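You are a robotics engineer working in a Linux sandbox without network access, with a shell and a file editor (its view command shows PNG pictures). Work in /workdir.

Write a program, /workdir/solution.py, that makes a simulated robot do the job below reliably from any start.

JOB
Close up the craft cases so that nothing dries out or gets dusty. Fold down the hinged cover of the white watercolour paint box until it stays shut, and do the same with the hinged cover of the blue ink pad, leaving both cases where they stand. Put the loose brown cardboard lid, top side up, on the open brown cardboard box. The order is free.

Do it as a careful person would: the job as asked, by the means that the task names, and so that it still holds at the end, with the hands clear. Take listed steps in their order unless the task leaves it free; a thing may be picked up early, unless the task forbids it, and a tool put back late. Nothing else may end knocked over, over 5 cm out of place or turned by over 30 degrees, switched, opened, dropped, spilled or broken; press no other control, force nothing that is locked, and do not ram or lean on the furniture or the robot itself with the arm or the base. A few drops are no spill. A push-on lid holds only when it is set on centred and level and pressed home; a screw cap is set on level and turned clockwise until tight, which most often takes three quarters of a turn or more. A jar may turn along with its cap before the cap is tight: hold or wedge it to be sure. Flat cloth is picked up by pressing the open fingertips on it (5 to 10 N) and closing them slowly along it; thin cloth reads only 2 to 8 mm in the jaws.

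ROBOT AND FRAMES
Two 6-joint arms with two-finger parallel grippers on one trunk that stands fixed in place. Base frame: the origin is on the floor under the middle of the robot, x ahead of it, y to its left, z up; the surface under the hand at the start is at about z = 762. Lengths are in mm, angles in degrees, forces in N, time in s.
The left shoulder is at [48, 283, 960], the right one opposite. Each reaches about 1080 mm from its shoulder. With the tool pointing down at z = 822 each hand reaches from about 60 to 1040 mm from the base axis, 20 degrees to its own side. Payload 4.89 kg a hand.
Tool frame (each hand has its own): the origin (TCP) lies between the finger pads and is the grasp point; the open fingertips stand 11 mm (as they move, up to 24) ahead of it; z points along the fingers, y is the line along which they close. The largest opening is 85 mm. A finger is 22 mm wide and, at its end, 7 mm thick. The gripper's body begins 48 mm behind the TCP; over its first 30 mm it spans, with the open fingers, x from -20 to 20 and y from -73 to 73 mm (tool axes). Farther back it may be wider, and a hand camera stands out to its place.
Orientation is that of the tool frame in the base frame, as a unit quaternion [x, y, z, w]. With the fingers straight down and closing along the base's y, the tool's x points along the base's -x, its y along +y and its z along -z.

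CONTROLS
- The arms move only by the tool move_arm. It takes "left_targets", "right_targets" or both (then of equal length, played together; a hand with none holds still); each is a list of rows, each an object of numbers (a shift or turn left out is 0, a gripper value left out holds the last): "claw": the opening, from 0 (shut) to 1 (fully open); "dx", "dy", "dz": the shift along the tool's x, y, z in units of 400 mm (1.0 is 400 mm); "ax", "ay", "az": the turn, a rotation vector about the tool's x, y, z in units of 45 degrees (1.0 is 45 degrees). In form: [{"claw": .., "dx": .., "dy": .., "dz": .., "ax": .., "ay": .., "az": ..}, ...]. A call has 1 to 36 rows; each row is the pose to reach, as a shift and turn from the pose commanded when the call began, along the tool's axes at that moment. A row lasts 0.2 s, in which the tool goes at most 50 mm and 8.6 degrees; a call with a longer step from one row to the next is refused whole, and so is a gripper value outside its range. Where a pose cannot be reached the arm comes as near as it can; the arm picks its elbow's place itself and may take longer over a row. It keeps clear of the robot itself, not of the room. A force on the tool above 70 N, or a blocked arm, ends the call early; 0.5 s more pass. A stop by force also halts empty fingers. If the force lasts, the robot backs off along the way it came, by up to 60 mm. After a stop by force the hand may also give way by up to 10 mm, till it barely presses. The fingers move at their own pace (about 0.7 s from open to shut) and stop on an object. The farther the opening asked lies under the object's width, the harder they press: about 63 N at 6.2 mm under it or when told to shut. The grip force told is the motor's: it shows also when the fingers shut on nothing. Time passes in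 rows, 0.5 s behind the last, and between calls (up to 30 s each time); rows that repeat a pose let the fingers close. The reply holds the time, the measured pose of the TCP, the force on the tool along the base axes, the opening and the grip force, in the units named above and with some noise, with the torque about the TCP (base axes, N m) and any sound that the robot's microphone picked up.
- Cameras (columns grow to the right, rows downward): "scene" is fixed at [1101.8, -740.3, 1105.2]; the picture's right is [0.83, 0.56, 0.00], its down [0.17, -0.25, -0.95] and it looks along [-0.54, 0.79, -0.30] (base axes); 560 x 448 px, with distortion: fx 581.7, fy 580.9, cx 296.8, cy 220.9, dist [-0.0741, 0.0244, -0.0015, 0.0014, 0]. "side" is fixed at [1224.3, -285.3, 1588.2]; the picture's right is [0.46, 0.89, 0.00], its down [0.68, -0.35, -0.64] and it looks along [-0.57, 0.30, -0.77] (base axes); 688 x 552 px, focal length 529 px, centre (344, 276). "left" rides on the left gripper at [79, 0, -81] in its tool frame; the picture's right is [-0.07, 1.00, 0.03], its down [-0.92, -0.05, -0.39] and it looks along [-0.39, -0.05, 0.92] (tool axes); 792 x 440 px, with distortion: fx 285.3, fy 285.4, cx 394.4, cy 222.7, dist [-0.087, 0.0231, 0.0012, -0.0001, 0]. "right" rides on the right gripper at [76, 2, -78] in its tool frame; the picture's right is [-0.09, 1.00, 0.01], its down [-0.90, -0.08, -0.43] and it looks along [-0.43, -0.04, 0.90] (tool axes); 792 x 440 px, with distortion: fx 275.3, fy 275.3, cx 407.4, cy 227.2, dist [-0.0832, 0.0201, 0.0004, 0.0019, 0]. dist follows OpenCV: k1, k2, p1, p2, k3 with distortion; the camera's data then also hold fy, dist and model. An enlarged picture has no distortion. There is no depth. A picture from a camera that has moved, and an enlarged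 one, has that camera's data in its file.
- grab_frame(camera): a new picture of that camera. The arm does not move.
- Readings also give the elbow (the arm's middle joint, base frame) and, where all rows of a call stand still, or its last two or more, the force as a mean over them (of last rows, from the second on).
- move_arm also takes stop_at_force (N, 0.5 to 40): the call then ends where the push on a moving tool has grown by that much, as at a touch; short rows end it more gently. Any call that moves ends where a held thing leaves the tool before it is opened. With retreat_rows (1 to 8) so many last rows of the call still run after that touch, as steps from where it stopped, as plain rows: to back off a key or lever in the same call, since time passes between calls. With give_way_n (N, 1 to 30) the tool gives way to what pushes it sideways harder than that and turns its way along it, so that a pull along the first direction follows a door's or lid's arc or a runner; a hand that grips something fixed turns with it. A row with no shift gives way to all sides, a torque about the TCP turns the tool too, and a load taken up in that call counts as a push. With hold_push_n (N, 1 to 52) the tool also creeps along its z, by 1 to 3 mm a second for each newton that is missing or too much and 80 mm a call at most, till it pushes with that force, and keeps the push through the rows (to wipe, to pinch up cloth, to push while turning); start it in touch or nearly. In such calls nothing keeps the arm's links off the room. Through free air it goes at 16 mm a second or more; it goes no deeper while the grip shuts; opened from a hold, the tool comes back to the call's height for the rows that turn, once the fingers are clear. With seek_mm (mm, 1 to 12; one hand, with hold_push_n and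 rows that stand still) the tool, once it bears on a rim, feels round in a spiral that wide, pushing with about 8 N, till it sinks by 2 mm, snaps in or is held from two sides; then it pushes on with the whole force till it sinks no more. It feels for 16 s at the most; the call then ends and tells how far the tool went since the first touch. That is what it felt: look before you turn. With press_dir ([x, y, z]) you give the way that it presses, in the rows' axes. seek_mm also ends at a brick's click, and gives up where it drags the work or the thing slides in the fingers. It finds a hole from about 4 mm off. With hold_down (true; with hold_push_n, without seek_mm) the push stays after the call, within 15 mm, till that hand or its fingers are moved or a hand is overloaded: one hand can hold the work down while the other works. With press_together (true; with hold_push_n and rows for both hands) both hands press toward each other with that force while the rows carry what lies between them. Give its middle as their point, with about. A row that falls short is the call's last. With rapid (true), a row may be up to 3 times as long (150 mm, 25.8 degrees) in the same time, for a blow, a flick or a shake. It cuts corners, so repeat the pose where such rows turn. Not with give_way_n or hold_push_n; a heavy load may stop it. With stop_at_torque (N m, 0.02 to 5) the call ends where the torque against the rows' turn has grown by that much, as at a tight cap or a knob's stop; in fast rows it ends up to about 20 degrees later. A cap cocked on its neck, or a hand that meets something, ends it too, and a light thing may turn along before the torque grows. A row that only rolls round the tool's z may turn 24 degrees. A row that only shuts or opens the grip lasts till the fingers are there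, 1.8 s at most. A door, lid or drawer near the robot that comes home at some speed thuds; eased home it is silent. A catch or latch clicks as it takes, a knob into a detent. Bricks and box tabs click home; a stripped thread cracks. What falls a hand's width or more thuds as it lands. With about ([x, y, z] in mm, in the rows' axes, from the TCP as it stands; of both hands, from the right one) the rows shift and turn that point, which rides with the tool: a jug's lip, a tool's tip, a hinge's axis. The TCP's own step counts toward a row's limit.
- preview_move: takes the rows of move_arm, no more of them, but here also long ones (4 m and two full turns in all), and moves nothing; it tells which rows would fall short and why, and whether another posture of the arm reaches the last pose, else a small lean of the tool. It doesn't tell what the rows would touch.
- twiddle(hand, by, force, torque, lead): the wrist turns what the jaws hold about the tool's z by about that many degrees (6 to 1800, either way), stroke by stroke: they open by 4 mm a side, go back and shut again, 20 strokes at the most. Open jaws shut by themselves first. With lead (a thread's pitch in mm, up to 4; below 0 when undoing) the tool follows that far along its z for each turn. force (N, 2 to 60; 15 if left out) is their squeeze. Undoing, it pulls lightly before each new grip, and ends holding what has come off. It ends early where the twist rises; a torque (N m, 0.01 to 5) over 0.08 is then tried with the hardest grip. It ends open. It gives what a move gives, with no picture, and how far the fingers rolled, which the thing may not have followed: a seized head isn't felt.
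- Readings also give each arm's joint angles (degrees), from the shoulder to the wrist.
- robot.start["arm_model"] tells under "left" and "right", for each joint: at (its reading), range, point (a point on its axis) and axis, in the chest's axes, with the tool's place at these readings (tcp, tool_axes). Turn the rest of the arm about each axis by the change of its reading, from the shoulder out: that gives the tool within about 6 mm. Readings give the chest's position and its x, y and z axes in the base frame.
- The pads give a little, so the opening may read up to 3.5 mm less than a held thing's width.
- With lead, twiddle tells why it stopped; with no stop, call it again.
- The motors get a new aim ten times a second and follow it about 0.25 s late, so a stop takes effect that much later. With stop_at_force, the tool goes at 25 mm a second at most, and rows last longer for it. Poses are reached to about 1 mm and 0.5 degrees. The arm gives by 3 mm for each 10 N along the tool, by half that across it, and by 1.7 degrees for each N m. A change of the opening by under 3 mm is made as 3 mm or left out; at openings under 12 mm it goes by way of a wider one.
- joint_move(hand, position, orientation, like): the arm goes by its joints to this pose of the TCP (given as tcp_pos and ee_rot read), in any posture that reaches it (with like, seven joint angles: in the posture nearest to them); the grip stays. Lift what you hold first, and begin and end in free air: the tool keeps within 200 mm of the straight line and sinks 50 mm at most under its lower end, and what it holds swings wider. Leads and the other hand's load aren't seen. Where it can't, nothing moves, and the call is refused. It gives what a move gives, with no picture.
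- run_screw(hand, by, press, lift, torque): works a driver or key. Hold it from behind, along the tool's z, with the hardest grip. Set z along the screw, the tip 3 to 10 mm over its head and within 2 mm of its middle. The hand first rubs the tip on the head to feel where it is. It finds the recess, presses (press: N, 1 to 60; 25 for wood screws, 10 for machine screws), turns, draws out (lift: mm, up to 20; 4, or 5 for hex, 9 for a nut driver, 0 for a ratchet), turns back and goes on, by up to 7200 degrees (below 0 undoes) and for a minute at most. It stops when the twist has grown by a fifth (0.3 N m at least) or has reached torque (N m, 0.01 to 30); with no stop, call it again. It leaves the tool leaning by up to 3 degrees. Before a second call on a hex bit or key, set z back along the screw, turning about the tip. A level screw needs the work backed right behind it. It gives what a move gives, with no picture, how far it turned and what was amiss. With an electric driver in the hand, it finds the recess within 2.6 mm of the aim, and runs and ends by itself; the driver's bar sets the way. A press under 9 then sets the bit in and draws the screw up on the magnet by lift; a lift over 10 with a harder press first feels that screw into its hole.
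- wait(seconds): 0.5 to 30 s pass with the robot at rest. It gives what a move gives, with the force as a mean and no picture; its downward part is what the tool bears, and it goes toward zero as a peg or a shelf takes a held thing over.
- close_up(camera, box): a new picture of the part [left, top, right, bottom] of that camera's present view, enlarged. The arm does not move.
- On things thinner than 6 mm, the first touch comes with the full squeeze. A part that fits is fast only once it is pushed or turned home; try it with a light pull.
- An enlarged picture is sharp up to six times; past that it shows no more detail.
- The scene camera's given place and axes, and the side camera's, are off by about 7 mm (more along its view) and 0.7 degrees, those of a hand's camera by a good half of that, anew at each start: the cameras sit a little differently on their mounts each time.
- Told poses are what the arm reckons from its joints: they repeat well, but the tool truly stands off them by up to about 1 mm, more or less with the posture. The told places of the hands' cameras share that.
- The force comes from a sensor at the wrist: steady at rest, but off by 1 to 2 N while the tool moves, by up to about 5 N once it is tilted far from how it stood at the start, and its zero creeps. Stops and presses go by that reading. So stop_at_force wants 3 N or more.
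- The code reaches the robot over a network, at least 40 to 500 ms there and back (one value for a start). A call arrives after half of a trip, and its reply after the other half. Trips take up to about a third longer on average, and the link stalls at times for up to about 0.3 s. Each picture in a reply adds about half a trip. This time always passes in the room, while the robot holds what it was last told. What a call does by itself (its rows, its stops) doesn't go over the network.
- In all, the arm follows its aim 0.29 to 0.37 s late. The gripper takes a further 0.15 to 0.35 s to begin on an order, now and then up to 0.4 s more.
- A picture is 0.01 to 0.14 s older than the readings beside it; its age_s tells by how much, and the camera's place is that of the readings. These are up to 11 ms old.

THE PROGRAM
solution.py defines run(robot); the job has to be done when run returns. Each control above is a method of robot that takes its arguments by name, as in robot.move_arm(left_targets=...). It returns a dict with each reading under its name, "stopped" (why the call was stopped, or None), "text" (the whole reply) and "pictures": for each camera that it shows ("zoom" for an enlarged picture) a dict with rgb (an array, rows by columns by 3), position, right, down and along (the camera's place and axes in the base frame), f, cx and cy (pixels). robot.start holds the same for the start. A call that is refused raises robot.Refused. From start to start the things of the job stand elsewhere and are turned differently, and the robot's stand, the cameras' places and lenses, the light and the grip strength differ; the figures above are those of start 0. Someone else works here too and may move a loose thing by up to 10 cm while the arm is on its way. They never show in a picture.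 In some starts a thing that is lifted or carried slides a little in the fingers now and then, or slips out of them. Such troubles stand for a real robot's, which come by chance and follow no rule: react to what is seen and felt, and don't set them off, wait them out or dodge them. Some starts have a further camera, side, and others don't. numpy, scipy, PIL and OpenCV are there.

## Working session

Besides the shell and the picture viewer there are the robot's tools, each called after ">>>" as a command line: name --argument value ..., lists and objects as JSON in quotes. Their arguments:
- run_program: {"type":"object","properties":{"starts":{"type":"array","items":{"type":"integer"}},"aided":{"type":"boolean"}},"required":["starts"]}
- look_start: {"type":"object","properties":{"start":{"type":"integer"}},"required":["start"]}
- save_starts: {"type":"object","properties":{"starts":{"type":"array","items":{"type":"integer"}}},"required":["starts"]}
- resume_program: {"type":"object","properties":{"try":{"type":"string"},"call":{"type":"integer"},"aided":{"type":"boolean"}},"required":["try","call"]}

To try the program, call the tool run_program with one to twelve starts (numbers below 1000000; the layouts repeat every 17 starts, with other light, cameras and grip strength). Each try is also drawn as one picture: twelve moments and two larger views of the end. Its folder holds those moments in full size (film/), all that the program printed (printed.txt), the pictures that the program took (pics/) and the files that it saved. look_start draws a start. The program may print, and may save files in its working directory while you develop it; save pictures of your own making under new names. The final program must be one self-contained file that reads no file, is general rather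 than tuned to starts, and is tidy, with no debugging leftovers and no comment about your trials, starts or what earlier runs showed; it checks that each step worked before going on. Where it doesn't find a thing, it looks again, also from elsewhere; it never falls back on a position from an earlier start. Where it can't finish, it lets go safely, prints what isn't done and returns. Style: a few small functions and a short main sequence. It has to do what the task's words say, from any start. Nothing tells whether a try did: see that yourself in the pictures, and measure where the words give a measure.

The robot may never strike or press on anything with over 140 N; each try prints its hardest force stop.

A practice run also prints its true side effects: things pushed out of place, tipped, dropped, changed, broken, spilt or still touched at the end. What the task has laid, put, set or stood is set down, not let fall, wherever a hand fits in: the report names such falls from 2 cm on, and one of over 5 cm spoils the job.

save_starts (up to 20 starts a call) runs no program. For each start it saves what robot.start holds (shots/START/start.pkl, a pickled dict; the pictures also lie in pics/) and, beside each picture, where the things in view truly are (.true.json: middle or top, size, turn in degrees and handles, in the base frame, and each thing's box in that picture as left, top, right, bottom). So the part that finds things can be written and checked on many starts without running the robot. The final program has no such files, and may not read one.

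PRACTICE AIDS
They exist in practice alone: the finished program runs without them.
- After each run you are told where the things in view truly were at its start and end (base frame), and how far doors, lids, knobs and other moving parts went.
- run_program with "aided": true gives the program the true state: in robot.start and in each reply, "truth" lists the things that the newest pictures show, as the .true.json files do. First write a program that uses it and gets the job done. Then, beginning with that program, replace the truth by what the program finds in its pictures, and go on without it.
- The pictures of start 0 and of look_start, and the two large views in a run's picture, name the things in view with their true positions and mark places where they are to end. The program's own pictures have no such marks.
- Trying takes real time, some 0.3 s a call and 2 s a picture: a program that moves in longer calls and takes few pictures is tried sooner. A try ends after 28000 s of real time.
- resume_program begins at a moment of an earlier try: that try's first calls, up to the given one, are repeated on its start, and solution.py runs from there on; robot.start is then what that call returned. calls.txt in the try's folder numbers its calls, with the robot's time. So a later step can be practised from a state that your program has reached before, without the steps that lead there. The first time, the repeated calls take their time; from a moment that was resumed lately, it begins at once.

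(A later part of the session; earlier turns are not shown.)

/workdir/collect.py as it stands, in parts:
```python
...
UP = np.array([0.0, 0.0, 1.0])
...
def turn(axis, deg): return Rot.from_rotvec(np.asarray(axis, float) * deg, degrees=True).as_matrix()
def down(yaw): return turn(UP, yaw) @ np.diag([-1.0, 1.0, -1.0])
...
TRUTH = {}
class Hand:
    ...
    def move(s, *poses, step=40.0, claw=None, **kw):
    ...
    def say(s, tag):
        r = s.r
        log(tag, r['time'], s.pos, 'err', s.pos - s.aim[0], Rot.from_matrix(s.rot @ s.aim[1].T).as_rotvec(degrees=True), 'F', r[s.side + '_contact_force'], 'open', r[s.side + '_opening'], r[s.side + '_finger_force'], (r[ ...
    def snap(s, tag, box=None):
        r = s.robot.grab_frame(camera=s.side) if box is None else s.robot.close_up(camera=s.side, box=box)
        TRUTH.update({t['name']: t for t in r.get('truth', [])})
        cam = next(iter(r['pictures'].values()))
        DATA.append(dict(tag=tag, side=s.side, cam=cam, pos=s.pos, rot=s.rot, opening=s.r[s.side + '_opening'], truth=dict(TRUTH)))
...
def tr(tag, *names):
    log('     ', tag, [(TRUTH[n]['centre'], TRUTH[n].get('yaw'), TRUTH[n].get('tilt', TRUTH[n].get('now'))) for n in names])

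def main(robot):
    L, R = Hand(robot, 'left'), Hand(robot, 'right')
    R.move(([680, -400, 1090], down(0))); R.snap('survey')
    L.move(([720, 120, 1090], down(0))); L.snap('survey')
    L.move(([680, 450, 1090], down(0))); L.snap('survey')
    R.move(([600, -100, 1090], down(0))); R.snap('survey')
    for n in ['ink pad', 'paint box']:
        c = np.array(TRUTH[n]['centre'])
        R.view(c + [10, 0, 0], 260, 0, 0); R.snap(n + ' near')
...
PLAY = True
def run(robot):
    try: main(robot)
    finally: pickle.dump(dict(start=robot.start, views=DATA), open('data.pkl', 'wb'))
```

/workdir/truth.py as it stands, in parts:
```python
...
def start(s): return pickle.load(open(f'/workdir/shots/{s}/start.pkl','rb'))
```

>>> run_program --starts '[8,11]' --aided true

```text
start 8: the program ran to its end; ended at 125 s after 90 calls; force stops 0; side effects: none; picture: runs/008_start8/film.png
truly, at the start (base frame, mm): gift box lid middle [814.0, 330.0, 766.0], turned 23.0 degrees; gift box middle [749.0, 430.0, 778.0], turned -178.0 degrees; ink pad lid middle [885.0, -237.0, 801.0], turned to 100.2 degrees (shut 0.0, open 180.0); paint box lid middle [862.0, 12.0, 798.0], turned to 100.4 degrees (shut 0.0, open 180.0); pen cap middle [915.0, 372.0, 764.0], turned -167.0 degrees; ink pad middle [839.0, -241.0, 765.0], turned -85.0 degrees; felt pen middle [902.0, 425.0, 764.0], turned -167.0 degrees; paint box middle [819.0, 8.0, 764.0], turned -85.0 degrees
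truly, at the end (base frame, mm): gift box lid middle [751.0, 428.0, 794.0], turned 2.0 degrees; gift box middle [752.0, 427.0, 778.0], turned -178.0 degrees; ink pad lid middle [838.0, -241.0, 771.0], turned to -0.0 degrees (shut 0.0, open 180.0); paint box lid middle [816.0, 8.0, 771.0], turned to -0.0 degrees (shut 0.0, open 180.0); felt pen middle [902.0, 425.0, 764.0], turned -167.0 degrees; pen cap middle [915.0, 372.0, 764.0], turned -167.0 degrees; peg's sprung half middle [1031.0, 418.0, 769.0], turned to -0.0 degrees (shut 0.0, open 14.0); clothes peg middle [1027.0, 422.0, 762.0], turned -40.0 degrees; lamp switch middle [944.0, 683.0, 785.0], turned to 12.0 degrees (shut -12.0, open 12.0); paper strip middle [1062.0, 278.0, 759.0], its own corners [[1197.0, 337.0, 759.0], [919.0, 244.0, 759.0], [927.0, 219.0, 758.0], [1205.0, 312.0, 759.0]], 100% lying open; work lamp middle [985.0, 693.0, 909.0], turned -123.0 degrees; ink pad middle [840.0, -241.0, 765.0], turned -86.0 degrees; paper strip middle [1063.0, 261.0, 759.0], its own corners [[1205.0, 302.0, 759.0], [916.0, 241.0, 759.0], [922.0, 216.0, 761.0], [1213.0, 276.0, 758.0]], 100% lying open; peg's sprung half middle [1112.0, 437.0, 769.0], turned to -0.0 degrees (shut 0.0, open 14.0); clothes peg middle [1108.0, 442.0, 762.0], turned -53.0 degrees; paper strip middle [1070.0, 251.0, 759.0], its own corners [[1217.0, 272.0, 759.0], [921.0, 252.0, 760.0], [923.0, 227.0, 760.0], [1220.0, 249.0, 759.0]], 100% lying open
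truly, parts that move: ink pad lid turns from 0 (shut) to 180 (open) degrees: 100.2 at the start, -0 to 100.2 on the way, -0 at the end; paint box lid turns from 0 (shut) to 180 (open) degrees: 100.4 at the start, -0 to 100.4 on the way, -0 at the end; lamp head turns from -20 (shut) to 70 (open) degrees: 27.6 at the start, 27.6 to 27.6 on the way, 27.6 at the end; glue stick knob turns from 0 (shut) to 360 (open) degrees: -0 at the start, -0 to -0 on the way, -0 at the end; lamp switch turns from -12 (shut) to 12 (open) degrees: 12 at the start, 12 to 12 on the way, 12 at the end; peg's sprung half turns from 0 (shut) to 14 (open) degrees: -0 at the start, -0 to -0 on the way, -0 at the end; peg's sprung half turns from 0 (shut) to 14 (open) degrees: -0 at the start, -0 to -0 on the way, -0 at the end; peg's sprung half turns from 0 (shut) to 14 (open) degrees: -0 at the start, -0 to -0 on the way, -0 at the end

start 11: the program ran to its end; ended at 159 s after 92 calls; force stops 0; side effects: paint box was pushed out of place; picture: runs/008_start11/film.png
truly, at the start (base frame, mm): gift box lid middle [690.0, 427.0, 773.0], turned 103.0 degrees; gift box middle [677.0, 197.0, 785.0], turned 57.0 degrees; ink pad lid middle [895.0, -242.0, 808.0], turned to 100.2 degrees (shut 0.0, open 180.0); paint box lid middle [865.0, 7.0, 805.0], turned to 100.5 degrees (shut 0.0, open 180.0); ink pad middle [848.0, -247.0, 772.0], turned -84.0 degrees; paint box middle [821.0, 2.0, 770.0], turned -84.0 degrees; pen cap middle [906.0, 369.0, 771.0], turned -165.0 degrees; felt pen middle [892.0, 421.0, 771.0], turned -165.0 degrees; glue cap middle [1073.0, -293.0, 839.0], turned -84.0 degrees; paper circle middle [1017.0, -379.0, 765.0], its own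 corners [[996.0, -362.0, 765.0], [1000.0, -400.0, 765.0], [1038.0, -396.0, 765.0], [1033.0, -358.0, 765.0]], 100% lying open; glue stick middle [1073.0, -293.0, 808.0], turned -84.0 degrees; glue stick knob middle [1073.0, -293.0, 771.0], turned to -0.0 degrees (shut 0.0, open 360.0); paper strip middle [1056.0, 279.0, 765.0], its own corners [[1189.0, 342.0, 766.0], [914.0, 241.0, 766.0], [923.0, 216.0, 765.0], [1198.0, 317.0, 766.0]], 100% lying open; paper strip middle [1058.0, 261.0, 766.0], its own corners [[1198.0, 307.0, 766.0], [911.0, 238.0, 766.0], [918.0, 212.0, 767.0], [1207.0, 281.0, 765.0]], 100% lying open
truly, at the end (base frame, mm): gift box lid middle [679.0, 197.0, 801.0], turned -123.0 degrees; gift box middle [681.0, 198.0, 785.0], turned 57.0 degrees; ink pad lid middle [847.0, -247.0, 778.0], turned to -0.0 degrees (shut 0.0, open 180.0); paint box lid middle [760.0, -3.0, 767.0], turned to 180.0 degrees (shut 0.0, open 180.0); paint box middle [693.0, -10.0, 770.0], turned -84.0 degrees; pen cap middle [906.0, 369.0, 771.0], turned -165.0 degrees; felt pen middle [892.0, 421.0, 771.0], turned -165.0 degrees; ink pad middle [849.0, -247.0, 772.0], turned -84.0 degrees; paper strip middle [1058.0, 261.0, 766.0], its own corners [[1198.0, 307.0, 766.0], [911.0, 238.0, 766.0], [918.0, 212.0, 767.0], [1207.0, 281.0, 765.0]], 100% lying open; paper strip middle [1065.0, 252.0, 766.0], its own corners [[1211.0, 277.0, 766.0], [916.0, 249.0, 767.0], [918.0, 224.0, 766.0], [1215.0, 255.0, 765.0]], 100% lying open; paper strip middle [1056.0, 279.0, 765.0], its own corners [[1189.0, 342.0, 766.0], [914.0, 241.0, 766.0], [923.0, 216.0, 765.0], [1198.0, 317.0, 766.0]], 100% lying open; paper strip middle [1069.0, 188.0, 766.0], its own corners [[1218.0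, 192.0, 766.0], [921.0, 210.0, 767.0], [920.0, 183.0, 766.0], [1215.0, 167.0, 766.0]], 100% lying open; paper strip middle [1071.0, 198.0, 765.0], its own corners [[1217.0, 225.0, 767.0], [922.0, 194.0, 765.0], [924.0, 169.0, 766.0], [1219.0, 203.0, 767.0]], 100% lying open; paper strip middle [1068.0, 226.0, 765.0], its own corners [[1215.0, 253.0, 766.0], [919.0, 223.0, 766.0], [921.0, 197.0, 766.0], [1217.0, 227.0, 766.0]], 100% lying open; folded paper strip middle [1040.0, 44.0, 768.0], its own corners [[937.0, 5.0, 765.0], [1086.0, 42.0, 767.0], [1114.0, 79.0, 768.0], [932.0, 32.0, 765.0]], 94% lying open; peg's sprung half middle [1046.0, 392.0, 776.0], turned to -0.0 degrees (shut 0.0, open 14.0)
truly, parts that move: ink pad lid turns from 0 (shut) to 180 (open) degrees: 100.2 at the start, -0 to 100.2 on the way, -0 at the end; paint box lid turns from 0 (shut) to 180 (open) degrees: 100.5 at the start, 100.5 to 180 on the way, 180 at the end; glue stick knob turns from 0 (shut) to 360 (open) degrees: -0 at the start, -0 to -0 on the way, -0 at the end; lamp head turns from -20 (shut) to 70 (open) degrees: 27.6 at the start, 27.6 to 27.6 on the way, 27.6 at the end; peg's sprung half turns from 0 (shut) to 14 (open) degrees: -0 at the start, -0 to -0 on the way, -0 at the end; lamp switch turns from -12 (shut) to 12 (open) degrees: 12 at the start, 12 to 12 on the way, 12 at the end; peg's sprung half turns from 0 (shut) to 14 (open) degrees: -0 at the start, -0 to -0 on the way, -0 at the end; peg's sprung half turns from 0 (shut) to 14 (open) degrees: -0 at the start, -0 to -0 on the way, -0 at the end
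```

```bash
cd /workdir; cat runs/007_start8/log.txt; echo; cat runs/007_start11/log.txt | grep -v "^cal\|hover"
```

```text
cat: runs/007_start8/log.txt: No such file or directory
cat: runs/007_start11/log.txt: No such file or directory
```

```bash
cd /workdir; cat runs/008_start8/log.txt | grep -v "^play" | cut -c1-170;  grep play runs/008_start*/log.txt | awk '{printf "%s %s %.1f; ", $2,$3,$4}'; echo; cat runs/008_start11/log.txt | grep -v "^cal\|hover\|^left_\|^right_" | sed -n '6,22p;/grip/p' | cut -c1-200
```

```text
('behind', np.float64(0.36734378819910857)) 18.3 [ 921.8 -233.6  848.2] err [0.1 0.5 0.2] [ 0.1  0.  -0.2] F [0.0, -0.2, 0.2] open 24.8 0.0  
swept 22.8 [ 835.5 -240.4  824.9] err [-0.5  0.6 -0. ] [ 0.1  0.  -0.2] F [-0.3, -0.1, 0.9] open 24.8 0.2  
      swept [([838.0, -241.0, 765.0], -86.0, 0), ([837.0, -241.0, 774.0], None, 3.5)]
('press', 12) 26.9 [ 815.8 -242.2  797.6] err [0. 0. 0.] [0. 0. 0.] F [-0.6, 0.2, 1.3] open 24.8 0.0  row 11 (right hand): the force on the tool chan click
       [([840.0, -241.0, 765.0], -86.0, 0), ([838.0, -241.0, 771.0], None, -0.0)]
('behind', np.float64(14.653012380422131)) 35.1 [893.4  12.3 841.9] err [-1.5 -0.  -0.4] [-0.   0.   0.2] F [-0.2, -0.6, 0.9] open 24.8 0.1  
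swept 39.5 [812.1   5.6 821.5] err [-1.4 -0.2 -0.2] [-0.   0.   0.2] F [-0.5, -0.1, 1.0] open 24.8 0.1  
      swept [([816.0, 8.0, 764.0], -86.0, 0), ([815.0, 8.0, 773.0], None, 3.5)]
('press', 12) 44.0 [797.5   6.8 797.7] err [0. 0. 0.] [0. 0. 0.] F [-0.4, 0.5, 1.7] open 24.8 0.1  row 11 (right hand): the force on the tool chan click
       [([817.0, 9.0, 764.0], -86.0, 0), ([816.0, 9.0, 771.0], None, -0.0)]
cal 52.1 [754.6 480.2 949.6] err [ 0.3 -1.   0.3] [-0.3 -0.   0.4] F [-0.7, 0.1, -0.7] open 85.3 0.0  
       [([749.0, 430.0, 778.0], -178.0, 0)]
cal 56.4 [742.5 424.  911.5] err [-0.2  0.1  0.2] [-0.  -0.2  0.3] F [0.7, 0.6, 1.2] open 85.3 0.0  
       [([749.0, 430.0, 778.0], -178.0, 0)]
cal 59.8 [744.1 378.7 899.4] err [ 0.4 -0.1  0.1] [-0.3  0.1  0.2] F [-0.8, 0.6, 0.7] open 85.3 0.1  
       [([749.0, 430.0, 778.0], -178.0, 0)]
cal 62.3 [802.4 280.9 875.9] err [0.4 0.9 0.6] [-0.  -0.2 -0.1] F [-0.4, 0.7, 0.5] open 85.3 0.1  
       [([814.0, 330.0, 766.0], 23.0, 0)]
cal 66.6 [807.6 324.4 887. ] err [ 0.7 -0.4 -0.3] [-0.2 -0.2  0.3] F [0.3, 0.8, 1.9] open 85.3 0.0  
       [([814.0, 330.0, 766.0], 23.0, 0)]
cal 70.1 [826.7 379.9 925.1] err [ 0.7 -0.1 -0.2] [-0.2  0.   0.2] F [-0.8, -0.2, -1.5] open 85.3 0.0  
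       [([814.0, 330.0, 766.0], 23.0, 0)]
hover 72.7 [815.1 329.5 834.9] err [ 1.1 -0.5 -0.1] [-0.1 -0.   0.4] F [-0.1, 1.2, 1.0] open 85.3 0.0  
       [([814.0, 330.0, 766.0], 23.0, 0)]
hover 73.9 [814.4 329.4 797.5] err [ 0.4 -0.6  0.5] [-0.1 -0.   0.5] F [-0.3, 0.1, 0.5] open 85.3 0.1  
       [([814.0, 330.0, 766.0], 23.0, 0)]
hover 75.1 [814.5 329.4 797.3] err [ 0.5 -0.6  0.3] [-0.1 -0.   0.5] F [-0.3, -0.2, 0.7] open 85.3 0.1  
       [([814.0, 330.0, 766.0], 23.0, 0)]
touch 78.3 [814.3 329.2 769.1] err [0. 0. 0.] [0. 0. 0.] F [-0.9, -0.6, 0.8] open 85.3 0.2  row 11 (left hand): the force on the tool chang 
tip 11.100000000000023
('grip', np.float64(77.6)) 82.2 [814.2 330.  774.7] err [ 0.2  0.  -0.3] [-0.1 -0.  -0.4] F [-0.7, -0.4, -0.6] open 78.3 0.0  
('grip', np.float64(77.2)) 85.4 [814.2 330.  774.8] err [ 0.2  0.  -0.2] [-0.1 -0.  -0.4] F [-0.5, -0.2, -0.3] open 77.7 2.0  
('grip', np.float64(76.8)) 88.2 [814.2 329.9 774.9] err [ 0.2 -0.1 -0.1] [-0.1 -0.  -0.4] F [-0.4, -0.4, -0.3] open 77.9 1.5  
('grip', np.float64(76.4)) 91.5 [814.2 329.9 775.2] err [ 0.2 -0.1  0.2] [-0.1 -0.  -0.4] F [-0.3, -0.2, 0.1] open 77.7 4.1  
lift 93.3 [813.5 329.7 822.8] err [-0.5 -0.3 -0.2] [-0.1 -0.  -0.4] F [-0.6, 0.2, -0.4] open 77.3 3.6  
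       [([813.0, 329.0, 813.0], 23.0, 0), ([749.0, 430.0, 778.0], -178.0, 0)]
over 95.3 [784.8 431.6 823.2] err [0.8 0.4 0.2] [ 0.  -0.2 -0.3] F [-0.2, 0.6, 0.4] open 77.3 4.3  
       [([785.0, 431.0, 814.0], 2.0, 0), ([749.0, 430.0, 778.0], -178.0, 0)]
over 96.5 [770.1 431.1 822.7] err [ 1.1  0.4 -0.3] [ 0.1 -0.2 -0.3] F [0.5, 0.1, 0.2] open 77.3 3.6  
       [([770.0, 430.0, 813.0], 2.0, 0), ([749.0, 430.0, 778.0], -178.0, 0)]
tilt 98.3 [743.6 436.8 829.8] err [1.1 0.5 0.5] [-0.  -0.1 -0.4] F [0.8, 0.3, -0.4] open 77.3 4.0  
dip 99.9 [743.7 436.9 818.1] err [ 1.2  0.6 -0.2] [-0.   0.1 -0.4] F [-0.2, 0.1, 0.5] open 77.3 3.8  
       [([744.0, 435.0, 809.0], 2.0, 9), ([749.0, 430.0, 778.0], -178.0, 0)]
hook 101.7 [750.2 430.3 818. ] err [ 0.5  0.7 -0.3] [-0.   0.1 -0.4] F [-0.8, 0.9, -0.3] open 77.3 4.2  
       [([751.0, 429.0, 809.0], 2.0, 9), ([751.0, 428.0, 778.0], -178.0, 0)]
level 103.6 [751.4 429.  809.6] err [0.3 0.9 0.6] [-0.1 -0.1 -0.4] F [-0.6, 0.1, 0.4] open 77.3 3.9  
       [([751.0, 428.0, 800.0], 2.0, 0), ([751.0, 428.0, 778.0], -178.0, 0)]
home 120.8 [751.9 428.8 803. ] err [0. 0. 0.] [0. 0. 0.] F [-0.5, -0.4, 1.5] open 77.9 9.5  row 6 (left hand): the force on the tool change 
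       [([751.0, 428.0, 794.0], 2.0, 0), ([752.0, 427.0, 778.0], -178.0, 0)]
       [([751.0, 428.0, 794.0], 2.0, 0), ([752.0, 427.0, 778.0], -178.0, 0)]
x 4 1.4; x 5.5 1.4; x 7 0.8; x -2 -0.8; x -3.5 -0.8; x -5 -1.4; x 0 0.8; y 4 1.1; y 5.5 0.3; y 7 0.3; y -2 -0.5; y -3.5 -1.4; y -5 -0.5; y 0 1.1; x 4 1.0; x 5.5 1.0; x 7 1.0; x -2 -1.0; x -3.5 -1.0; x -5 -1.0; x 0 1.0; y 4 1.0; y 5.5 0.0; y 7 0.0; y -2 -1.0; y -3.5 -1.0; y -5 -1.0; y 0 1.0; 
('behind', np.float64(14.752848245281172)) 41.4 [897.6   8.5 849.2] err [-0.1  0.6 -1.1] [-0.1  0.1  0.1] F [-0.6, -1.3, 0.2] open 24.7 0.0  
swept 46.1 [815.7  -1.1 827.5] err [-0.   0.1 -1.7] [-0.2  0.1  0.1] F [0.4, -1.0, 0.5] open 24.7 0.0  
      swept [([747.0, -6.0, 770.0], -84.0, 0), ([792.0, -1.0, 805.0], None, 102.7)]
('press', 12) 52.2 [800.3  -0.5 788.5] err [-0.   0.5  1.5] [0.  0.  0.1] F [-2.1, -1.7, 6.7] open 24.7 0.3  
       [([694.0, -10.0, 770.0], -84.0, 0), ([759.0, -3.0, 785.0], None, 150.0)]
('press', 25) 53.6 [800.3  -0.5 788.5] err [-0.   0.5  1.5] [0.  0.  0.1] F [-2.0, -1.4, 6.9] open 24.7 0.2  
       [([694.0, -10.0, 770.0], -84.0, 0), ([759.0, -3.0, 785.0], None, 150.1)]
('press', 40) 54.9 [800.3  -0.5 788.5] err [-0.   0.5  1.5] [0.  0.  0.1] F [-2.0, -1.4, 7.0] open 24.7 0.7  
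       [([694.0, -10.0, 770.0], -84.0, 0), ([759.0, -3.0, 785.0], None, 150.1)]
       [([677.0, 197.0, 785.0], 57.0, 0)]
       [([677.0, 197.0, 785.0], 57.0, 0)]
       [([677.0, 197.0, 785.0], 57.0, 0)]
       [([690.0, 427.0, 773.0], 103.0, 0)]
       [([690.0, 427.0, 773.0], 103.0, 0)]
       [([690.0, 427.0, 773.0], 103.0, 0)]
       [([690.0, 427.0, 773.0], 103.0, 0)]
       [([690.0, 427.0, 773.0], 103.0, 0)]
('grip', np.float64(77.6)) 101.8 [689.8 426.9 781.7] err [-0.2 -0.1 -0.3] [ 0.  -0.2  0.1] F [0.9, 0.2, 0.1] open 78.5 0.0  
('grip', np.float64(77.2)) 105.8 [689.8 426.9 781.8] err [-0.2 -0.1 -0.2] [ 0.  -0.2  0.1] F [1.1, 0.3, 0.3] open 78.0 1.6  
('grip', np.float64(76.8)) 109.5 [689.8 426.9 781.8] err [-0.2 -0.1 -0.2] [ 0.  -0.2  0.1] F [1.3, 0.4, 0.4] open 78.0 0.6  
('grip', np.float64(76.4)) 112.9 [689.8 426.9 782. ] err [-0.2 -0.1  0. ] [ 0.  -0.2  0.1] F [1.2, 0.3, 0.4] open 77.5 4.7  
```

```bash
cd /workdir; python3 - <<'E'
s=open('collect.py').read()
s=s[:s.index('def main')]
open('lib2.py','w').write(s)
s+='''
def run(robot):
    L, R = Hand(robot, 'left'), Hand(robot, 'right')
    L.move(([680, 450, 1090], down(0)))
    n = 'paint box'
    for fwd, side, rise in [(13, 8, 0), (13, 8, 0), (0, 28, 0), (13, 8, 0.6), (13, 8, 0.3), (13, 8, 0), (13, 8, 0), (13, 8, 0), (13, 8, 0)]:
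        t = TRUTH[n + ' lid']; piv = np.array(t['pivot']); v = np.array(t['axis']); u = np.cross(v, UP); u /= np.linalg.norm(u)
        D = TRUTH[n]['size'][1]; th = np.radians(t['now'])
        edge = piv + D * (-np.cos(th) * u + np.sin(th) * UP) + 8 * (np.sin(th) * u + np.cos(th) * UP)
        Rr = turn(v, -fwd) @ turn(u, side) @ down(np.degrees(np.arctan2(u[1], u[0])))
        p = edge - 11 * Rr[:, 0] - 8 * Rr[:, 2]
        d = u - rise * UP
        R.move((p + 8 * d + 40 * UP, Rr), (p + 8 * d, Rr), claw=0)
        R.snap('x'); tr('before', n, n + ' lid')
        R.move((p - 5 * d, Rr), step=3); R.say((fwd, side, rise)); tr('after', n, n + ' lid')
        R.move((p + 8 * d, Rr))
'''
open('solution.py','w').write(s)
E
```

```text
(no output)
```

>>> run_program --starts '[11]' --aided true

```text
start 11: the program ran to its end; ended at 56 s after 37 calls; force stops 0; side effects: the hand isn't clear of paint box lid; picture: runs/009_start11/film.png
truly, at the start (base frame, mm): gift box lid middle [690.0, 427.0, 773.0], turned 103.0 degrees; gift box middle [677.0, 197.0, 785.0], turned 57.0 degrees; ink pad lid middle [895.0, -242.0, 808.0], turned to 100.2 degrees (shut 0.0, open 180.0); paint box lid middle [865.0, 7.0, 805.0], turned to 100.5 degrees (shut 0.0, open 180.0); ink pad middle [848.0, -247.0, 772.0], turned -84.0 degrees; paint box middle [821.0, 2.0, 770.0], turned -84.0 degrees; pen cap middle [906.0, 369.0, 771.0], turned -165.0 degrees; felt pen middle [892.0, 421.0, 771.0], turned -165.0 degrees; glue cap middle [1073.0, -293.0, 839.0], turned -84.0 degrees; paper circle middle [1017.0, -379.0, 765.0], its own corners [[996.0, -362.0, 765.0], [1000.0, -400.0, 765.0], [1038.0, -396.0, 765.0], [1033.0, -358.0, 765.0]], 100%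 lying open; glue stick middle [1073.0, -293.0, 808.0], turned -84.0 degrees; glue stick knob middle [1073.0, -293.0, 771.0], turned to -0.0 degrees (shut 0.0, open 360.0); paper strip middle [1056.0, 279.0, 765.0], its own corners [[1189.0, 342.0, 766.0], [914.0, 241.0, 766.0], [923.0, 216.0, 765.0], [1198.0, 317.0, 766.0]], 100% lying open; paper strip middle [1058.0, 261.0, 766.0], its own corners [[1198.0, 307.0, 766.0], [911.0, 238.0, 766.0], [918.0, 212.0, 767.0], [1207.0, 281.0, 765.0]], 100% lying open
truly, at the end (base frame, mm): gift box lid middle [690.0, 427.0, 773.0], turned 103.0 degrees; gift box middle [677.0, 197.0, 785.0], turned 57.0 degrees; ink pad lid middle [895.0, -242.0, 808.0], turned to 100.2 degrees (shut 0.0, open 180.0); paint box lid middle [836.0, 4.0, 807.0], turned to 84.6 degrees (shut 0.0, open 180.0); paint box middle [801.0, 0.0, 770.0], turned -84.0 degrees; folded paper strip middle [1040.0, 44.0, 768.0], its own corners [[937.0, 5.0, 765.0], [1086.0, 42.0, 767.0], [1114.0, 79.0, 768.0], [932.0, 32.0, 765.0]], 94% lying open; ink pad middle [848.0, -247.0, 772.0], turned -84.0 degrees; folded paper strip middle [1097.0, 120.0, 770.0], its own corners [[1085.0, 203.0, 768.0], [1084.0, 40.0, 767.0], [1111.0, 79.0, 767.0], [1117.0, 229.0, 765.0]], 94% lying open; paper strip middle [1101.0, -114.0, 765.0], its own corners [[1180.0, 13.0, 766.0], [1003.0, -226.0, 765.0], [1022.0, -242.0, 765.0], [1199.0, -2.0, 766.0]], 100% lying open; paper strip middle [1069.0, 188.0, 766.0], its own corners [[1218.0, 192.0, 766.0], [921.0, 210.0, 767.0], [920.0, 183.0, 766.0], [1215.0, 167.0, 766.0]], 100% lying open; paper strip middle [1071.0, 198.0, 765.0], its own corners [[1217.0, 225.0, 767.0], [922.0, 194.0, 765.0], [924.0, 169.0, 766.0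], [1219.0, 203.0, 767.0]], 100% lying open; paper strip middle [1068.0, 226.0, 765.0], its own corners [[1215.0, 253.0, 766.0], [919.0, 223.0, 766.0], [921.0, 197.0, 766.0], [1217.0, 227.0, 766.0]], 100% lying open; paper strip middle [1121.0, 167.0, 766.0], its own corners [[1269.0, 153.0, 766.0], [979.0, 211.0, 769.0], [974.0, 182.0, 768.0], [1264.0, 125.0, 766.0]], 100% lying open; paper strip middle [1154.0, -88.0, 765.0], its own corners [[1234.0, 38.0, 766.0], [1054.0, -198.0, 766.0], [1075.0, -214.0, 765.0], [1255.0, 21.0, 765.0]], 100% lying open; paper strip middle [1065.0, 252.0, 766.0], its own corners [[1211.0, 277.0, 766.0], [916.0, 249.0, 767.0], [918.0, 224.0, 766.0], [1215.0, 255.0, 765.0]], 100% lying open; paper strip middle [1152.0, -129.0, 766.0], its own corners [[1217.0, 6.0, 768.0], [1064.0, -249.0, 766.0], [1086.0, -263.0, 766.0], [1239.0, -9.0, 765.0]], 100% lying open
truly, parts that move: ink pad lid turns from 0 (shut) to 180 (open) degrees: 100.2 at the start, 100.2 to 100.2 on the way, 100.2 at the end; paint box lid turns from 0 (shut) to 180 (open) degrees: 100.5 at the start, 84.6 to 100.5 on the way, 84.6 at the end; glue stick knob turns from 0 (shut) to 360 (open) degrees: -0 at the start, -0 to -0 on the way, -0 at the end; lamp head turns from -20 (shut) to 70 (open) degrees: 27.6 at the start, 27.6 to 27.6 on the way, 27.6 at the end
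```

```bash
cd /workdir; cat $(ls -d runs/* | tail -1)/log.txt | cut -c1-150
```

```text
      before [([821.0, 2.0, 770.0], -84.0, 0), ([865.0, 7.0, 805.0], None, 100.5)]
(13, 8, 0) 7.9 [878.1   6.7 851.1] err [-0.4  0.1  0.5] [-0.1  0.   0. ] F [0.6, -1.2, -0.2] open 0.0 58.8  
      after [([818.0, 2.0, 770.0], -84.0, 0), ([862.0, 6.0, 806.0], None, 99.8)]
      before [([818.0, 2.0, 770.0], -84.0, 0), ([862.0, 6.0, 806.0], None, 99.8)]
(13, 8, 0) 13.6 [873.5   6.9 850.8] err [-0.2  0.4 -0. ] [-0.1  0.   0. ] F [1.1, -1.3, -0.1] open 0.0 58.9  
      after [([814.0, 1.0, 770.0], -84.0, 0), ([858.0, 6.0, 806.0], None, 99.1)]
      before [([814.0, 1.0, 770.0], -84.0, 0), ([858.0, 6.0, 806.0], None, 99.1)]
(0, 28, 0) 19.5 [872.3   4.2 848.1] err [0.1 0.2 0.2] [ 0.2 -0.  -0.1] F [-0.1, -1.2, -0.4] open 0.0 58.5  
      after [([811.0, 1.0, 770.0], -84.0, 0), ([854.0, 6.0, 806.0], None, 98.5)]
      before [([811.0, 1.0, 770.0], -84.0, 0), ([854.0, 6.0, 806.0], None, 98.5)]
(13, 8, 0.6) 25.6 [865.6   6.6 854. ] err [ 0.4  0.3 -0.2] [-0.2  0.   0. ] F [1.1, -1.5, -0.3] open 0.0 59.8  
      after [([809.0, 1.0, 770.0], -84.0, 0), ([851.0, 6.0, 806.0], None, 97.2)]
      before [([809.0, 1.0, 770.0], -84.0, 0), ([851.0, 6.0, 806.0], None, 97.2)]
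(13, 8, 0.3) 31.2 [861.8   6.1 853.4] err [ 0.1 -0.1  0.3] [-0.2  0.   0. ] F [0.4, -1.3, -0.4] open 0.0 58.3  
      after [([806.0, 0.0, 770.0], -84.0, 0), ([847.0, 5.0, 806.0], None, 96.4)]
      before [([806.0, 0.0, 770.0], -84.0, 0), ([847.0, 5.0, 806.0], None, 96.4)]
(13, 8, 0) 37.0 [857.8   5.2 851.6] err [ 0.1  0.1 -0.3] [-0.2  0.   0. ] F [0.3, -1.5, -0.4] open 0.0 58.4  
      after [([803.0, 0.0, 770.0], -84.0, 0), ([844.0, 5.0, 806.0], None, 94.9)]
      before [([803.0, 0.0, 770.0], -84.0, 0), ([844.0, 5.0, 806.0], None, 94.9)]
(13, 8, 0) 42.9 [853.5   4.9 852.6] err [-0.4  0.   0.4] [-0.2  0.   0. ] F [0.6, -0.9, 0.6] open 0.0 58.4  
      after [([802.0, 0.0, 770.0], -84.0, 0), ([841.0, 5.0, 807.0], None, 92.5)]
      before [([802.0, 0.0, 770.0], -84.0, 0), ([841.0, 5.0, 807.0], None, 92.5)]
(13, 8, 0) 48.6 [848.9   4.8 853. ] err [-0.1  0.3  0.2] [-0.2  0.   0. ] F [0.6, -1.5, 1.1] open 0.0 58.4  
      after [([801.0, 0.0, 770.0], -84.0, 0), ([839.0, 4.0, 807.0], None, 88.6)]
      before [([801.0, 0.0, 770.0], -84.0, 0), ([839.0, 4.0, 807.0], None, 88.5)]
(13, 8, 0) 54.3 [844.3   3.8 853.5] err [ 0.1 -0.2  0.1] [-0.2  0.   0. ] F [0.4, -2.0, 0.5] open 0.0 58.2  
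      after [([801.0, 0.0, 770.0], -84.0, 0), ([836.0, 4.0, 807.0], None, 84.6)]
```

```bash
cd /workdir; python3 - <<'E'
s=open('lib2.py').read()
s+='''
def scene_zoom(robot, P, r):
    cam = robot.start['pictures']['scene']; P = P - cam['position']; d = P @ cam['along']
    u = cam['f'] * np.array([P @ cam['right'], P @ cam['down']]) / d + [cam['cx'], cam['cy']]; h = r * cam['f'] / d
    H, W = cam['rgb'].shape[:2]
    robot.close_up(camera='scene', box=[int(max(0, u[0] - h)), int(max(0, u[1] - h)), int(min(W, u[0] + h)), int(min(H, u[1] + h))])
def run(robot):
    L, R = Hand(robot, 'left'), Hand(robot, 'right')
    L.move(([680, 450, 1090], down(0)))
    for n in ('paint box', 'ink pad'):
        def pose(th, delta, back=0):
            D = TRUTH[n]['size'][1]; a = np.radians(th)
            edge = piv + (D - 1) * (-np.cos(a) * u + np.sin(a) * UP) + 4 * (np.sin(a) * u + np.cos(a) * UP)
            Rr = turn(v, th - delta - 90) @ down(np.degrees(np.arctan2(u[1], u[0])) + 90)
            return edge + (8 - back) * Rr[:, 2], Rr
        t = TRUTH[n + ' lid']; piv = np.array(t['pivot']); v = np.array(t['axis']); v /= np.linalg.norm(v); u = np.cross(v, UP)
        th = t['now']
        R.move(pose(th, 20, 120), pose(th, 20, 50), claw=40); R.snap('x'); tr('before', n, n + ' lid')
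        R.move(pose(th, 15), step=5, stop_at_force=4); R.say('in'); tr('', n, n + ' lid')
        R.move(R.aim, claw=12.5); R.say('fork'); tr('', n, n + ' lid')
        for delta in (18, 21, 24, 27):
            R.move(pose(th, delta), step=2); tr(delta, n, n + ' lid')
        R.snap('x'); scene_zoom(robot, piv + 50 * UP, 100)
        t = TRUTH[n + ' lid']; piv = np.array(t['pivot']); th0 = t['now']; delta = 27 - (th - th0) - 1
        for th in (th0, 90, 85, 80, 70, 65):
            if th > th0: continue
            R.move(pose(th, delta), step=2); tr((th, delta), n, n + ' lid')
        R.say('bent'); R.snap('x'); scene_zoom(robot, piv + 50 * UP, 100)
        R.move(R.aim, claw=30); tr('open', n, n + ' lid')
        R.move(pose(th, delta, 60), step=10); tr('out', n, n + ' lid'); R.snap('x')
        R.move(pose(90, 0, 120)); tr('out', n, n + ' lid')
'''
open('solution.py','w').write(s)
E
```

```text
(no output)
```

>>> run_program --starts '[11]' --aided true

```text
start 11: the program ran to its end; ended at 69 s after 43 calls; force stops 0; side effects: none; picture: runs/010_start11/film.png
truly, at the start (base frame, mm): gift box lid middle [690.0, 427.0, 773.0], turned 103.0 degrees; gift box middle [677.0, 197.0, 785.0], turned 57.0 degrees; ink pad lid middle [895.0, -242.0, 808.0], turned to 100.2 degrees (shut 0.0, open 180.0); paint box lid middle [865.0, 7.0, 805.0], turned to 100.5 degrees (shut 0.0, open 180.0); ink pad middle [848.0, -247.0, 772.0], turned -84.0 degrees; paint box middle [821.0, 2.0, 770.0], turned -84.0 degrees; pen cap middle [906.0, 369.0, 771.0], turned -165.0 degrees; felt pen middle [892.0, 421.0, 771.0], turned -165.0 degrees; glue cap middle [1073.0, -293.0, 839.0], turned -84.0 degrees; paper circle middle [1017.0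, -379.0, 765.0], its own corners [[996.0, -362.0, 765.0], [1000.0, -400.0, 765.0], [1038.0, -396.0, 765.0], [1033.0, -358.0, 765.0]], 100% lying open; glue stick middle [1073.0, -293.0, 808.0], turned -84.0 degrees; glue stick knob middle [1073.0, -293.0, 771.0], turned to -0.0 degrees (shut 0.0, open 360.0); paper strip middle [1056.0, 279.0, 765.0], its own corners [[1189.0, 342.0, 766.0], [914.0, 241.0, 766.0], [923.0, 216.0, 765.0], [1198.0, 317.0, 766.0]], 100% lying open; paper strip middle [1058.0, 261.0, 766.0], its own corners [[1198.0, 307.0, 766.0], [911.0, 238.0, 766.0], [918.0, 212.0, 767.0], [1207.0, 281.0, 765.0]], 100% lying open
truly, at the end (base frame, mm): gift box lid middle [690.0, 427.0, 773.0], turned 103.0 degrees; gift box middle [677.0, 197.0, 785.0], turned 57.0 degrees; ink pad lid middle [893.0, -242.0, 808.0], turned to 64.0 degrees (shut 0.0, open 180.0); paint box lid middle [861.0, 6.0, 806.0], turned to 66.6 degrees (shut 0.0, open 180.0); ink pad middle [869.0, -245.0, 772.0], turned -84.0 degrees; glue cap middle [1073.0, -293.0, 839.0], turned -84.0 degrees; glue stick middle [1073.0, -293.0, 808.0], turned -84.0 degrees; glue stick knob middle [1073.0, -293.0, 771.0], turned to -0.0 degrees (shut 0.0, open 360.0); paper circle middle [1017.0, -379.0, 765.0], its own corners [[996.0, -362.0, 765.0], [1000.0, -400.0, 765.0], [1038.0, -396.0, 765.0], [1033.0, -358.0, 765.0]], 100% lying open; paper strip middle [1101.0, -114.0, 765.0], its own corners [[1180.0, 13.0, 766.0], [1003.0, -226.0, 765.0], [1022.0, -242.0, 765.0], [1199.0, -2.0, 766.0]], 100% lying open; paint box middle [837.0, 4.0, 770.0], turned -84.0 degrees; jar cap middle [1180.0, -146.0, 799.0], turned -84.0 degrees; paper strip middle [1152.0, -129.0, 766.0], its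 own corners [[1217.0, 6.0, 768.0], [1064.0, -249.0, 766.0], [1086.0, -263.0, 766.0], [1239.0, -9.0, 765.0]], 100% lying open; jar cap middle [1192.0, -175.0, 799.0], turned -84.0 degrees; paper slip middle [1020.0, -500.0, 765.0], its own corners [[974.0, -455.0, 765.0], [993.0, -558.0, 765.0], [1065.0, -545.0, 765.0], [1047.0, -441.0, 765.0]], 100% lying open; paint jar middle [1180.0, -146.0, 784.0], turned -84.0 degrees
truly, parts that move: ink pad lid turns from 0 (shut) to 180 (open) degrees: 100.2 at the start, 64 to 100.2 on the way, 64 at the end; paint box lid turns from 0 (shut) to 180 (open) degrees: 100.5 at the start, 66.6 to 102.5 on the way, 66.6 at the end; glue stick knob turns from 0 (shut) to 360 (open) degrees: -0 at the start, -0 to -0 on the way, -0 at the end; lamp head turns from -20 (shut) to 70 (open) degrees: 27.6 at the start, 27.6 to 27.6 on the way, 27.6 at the end
```

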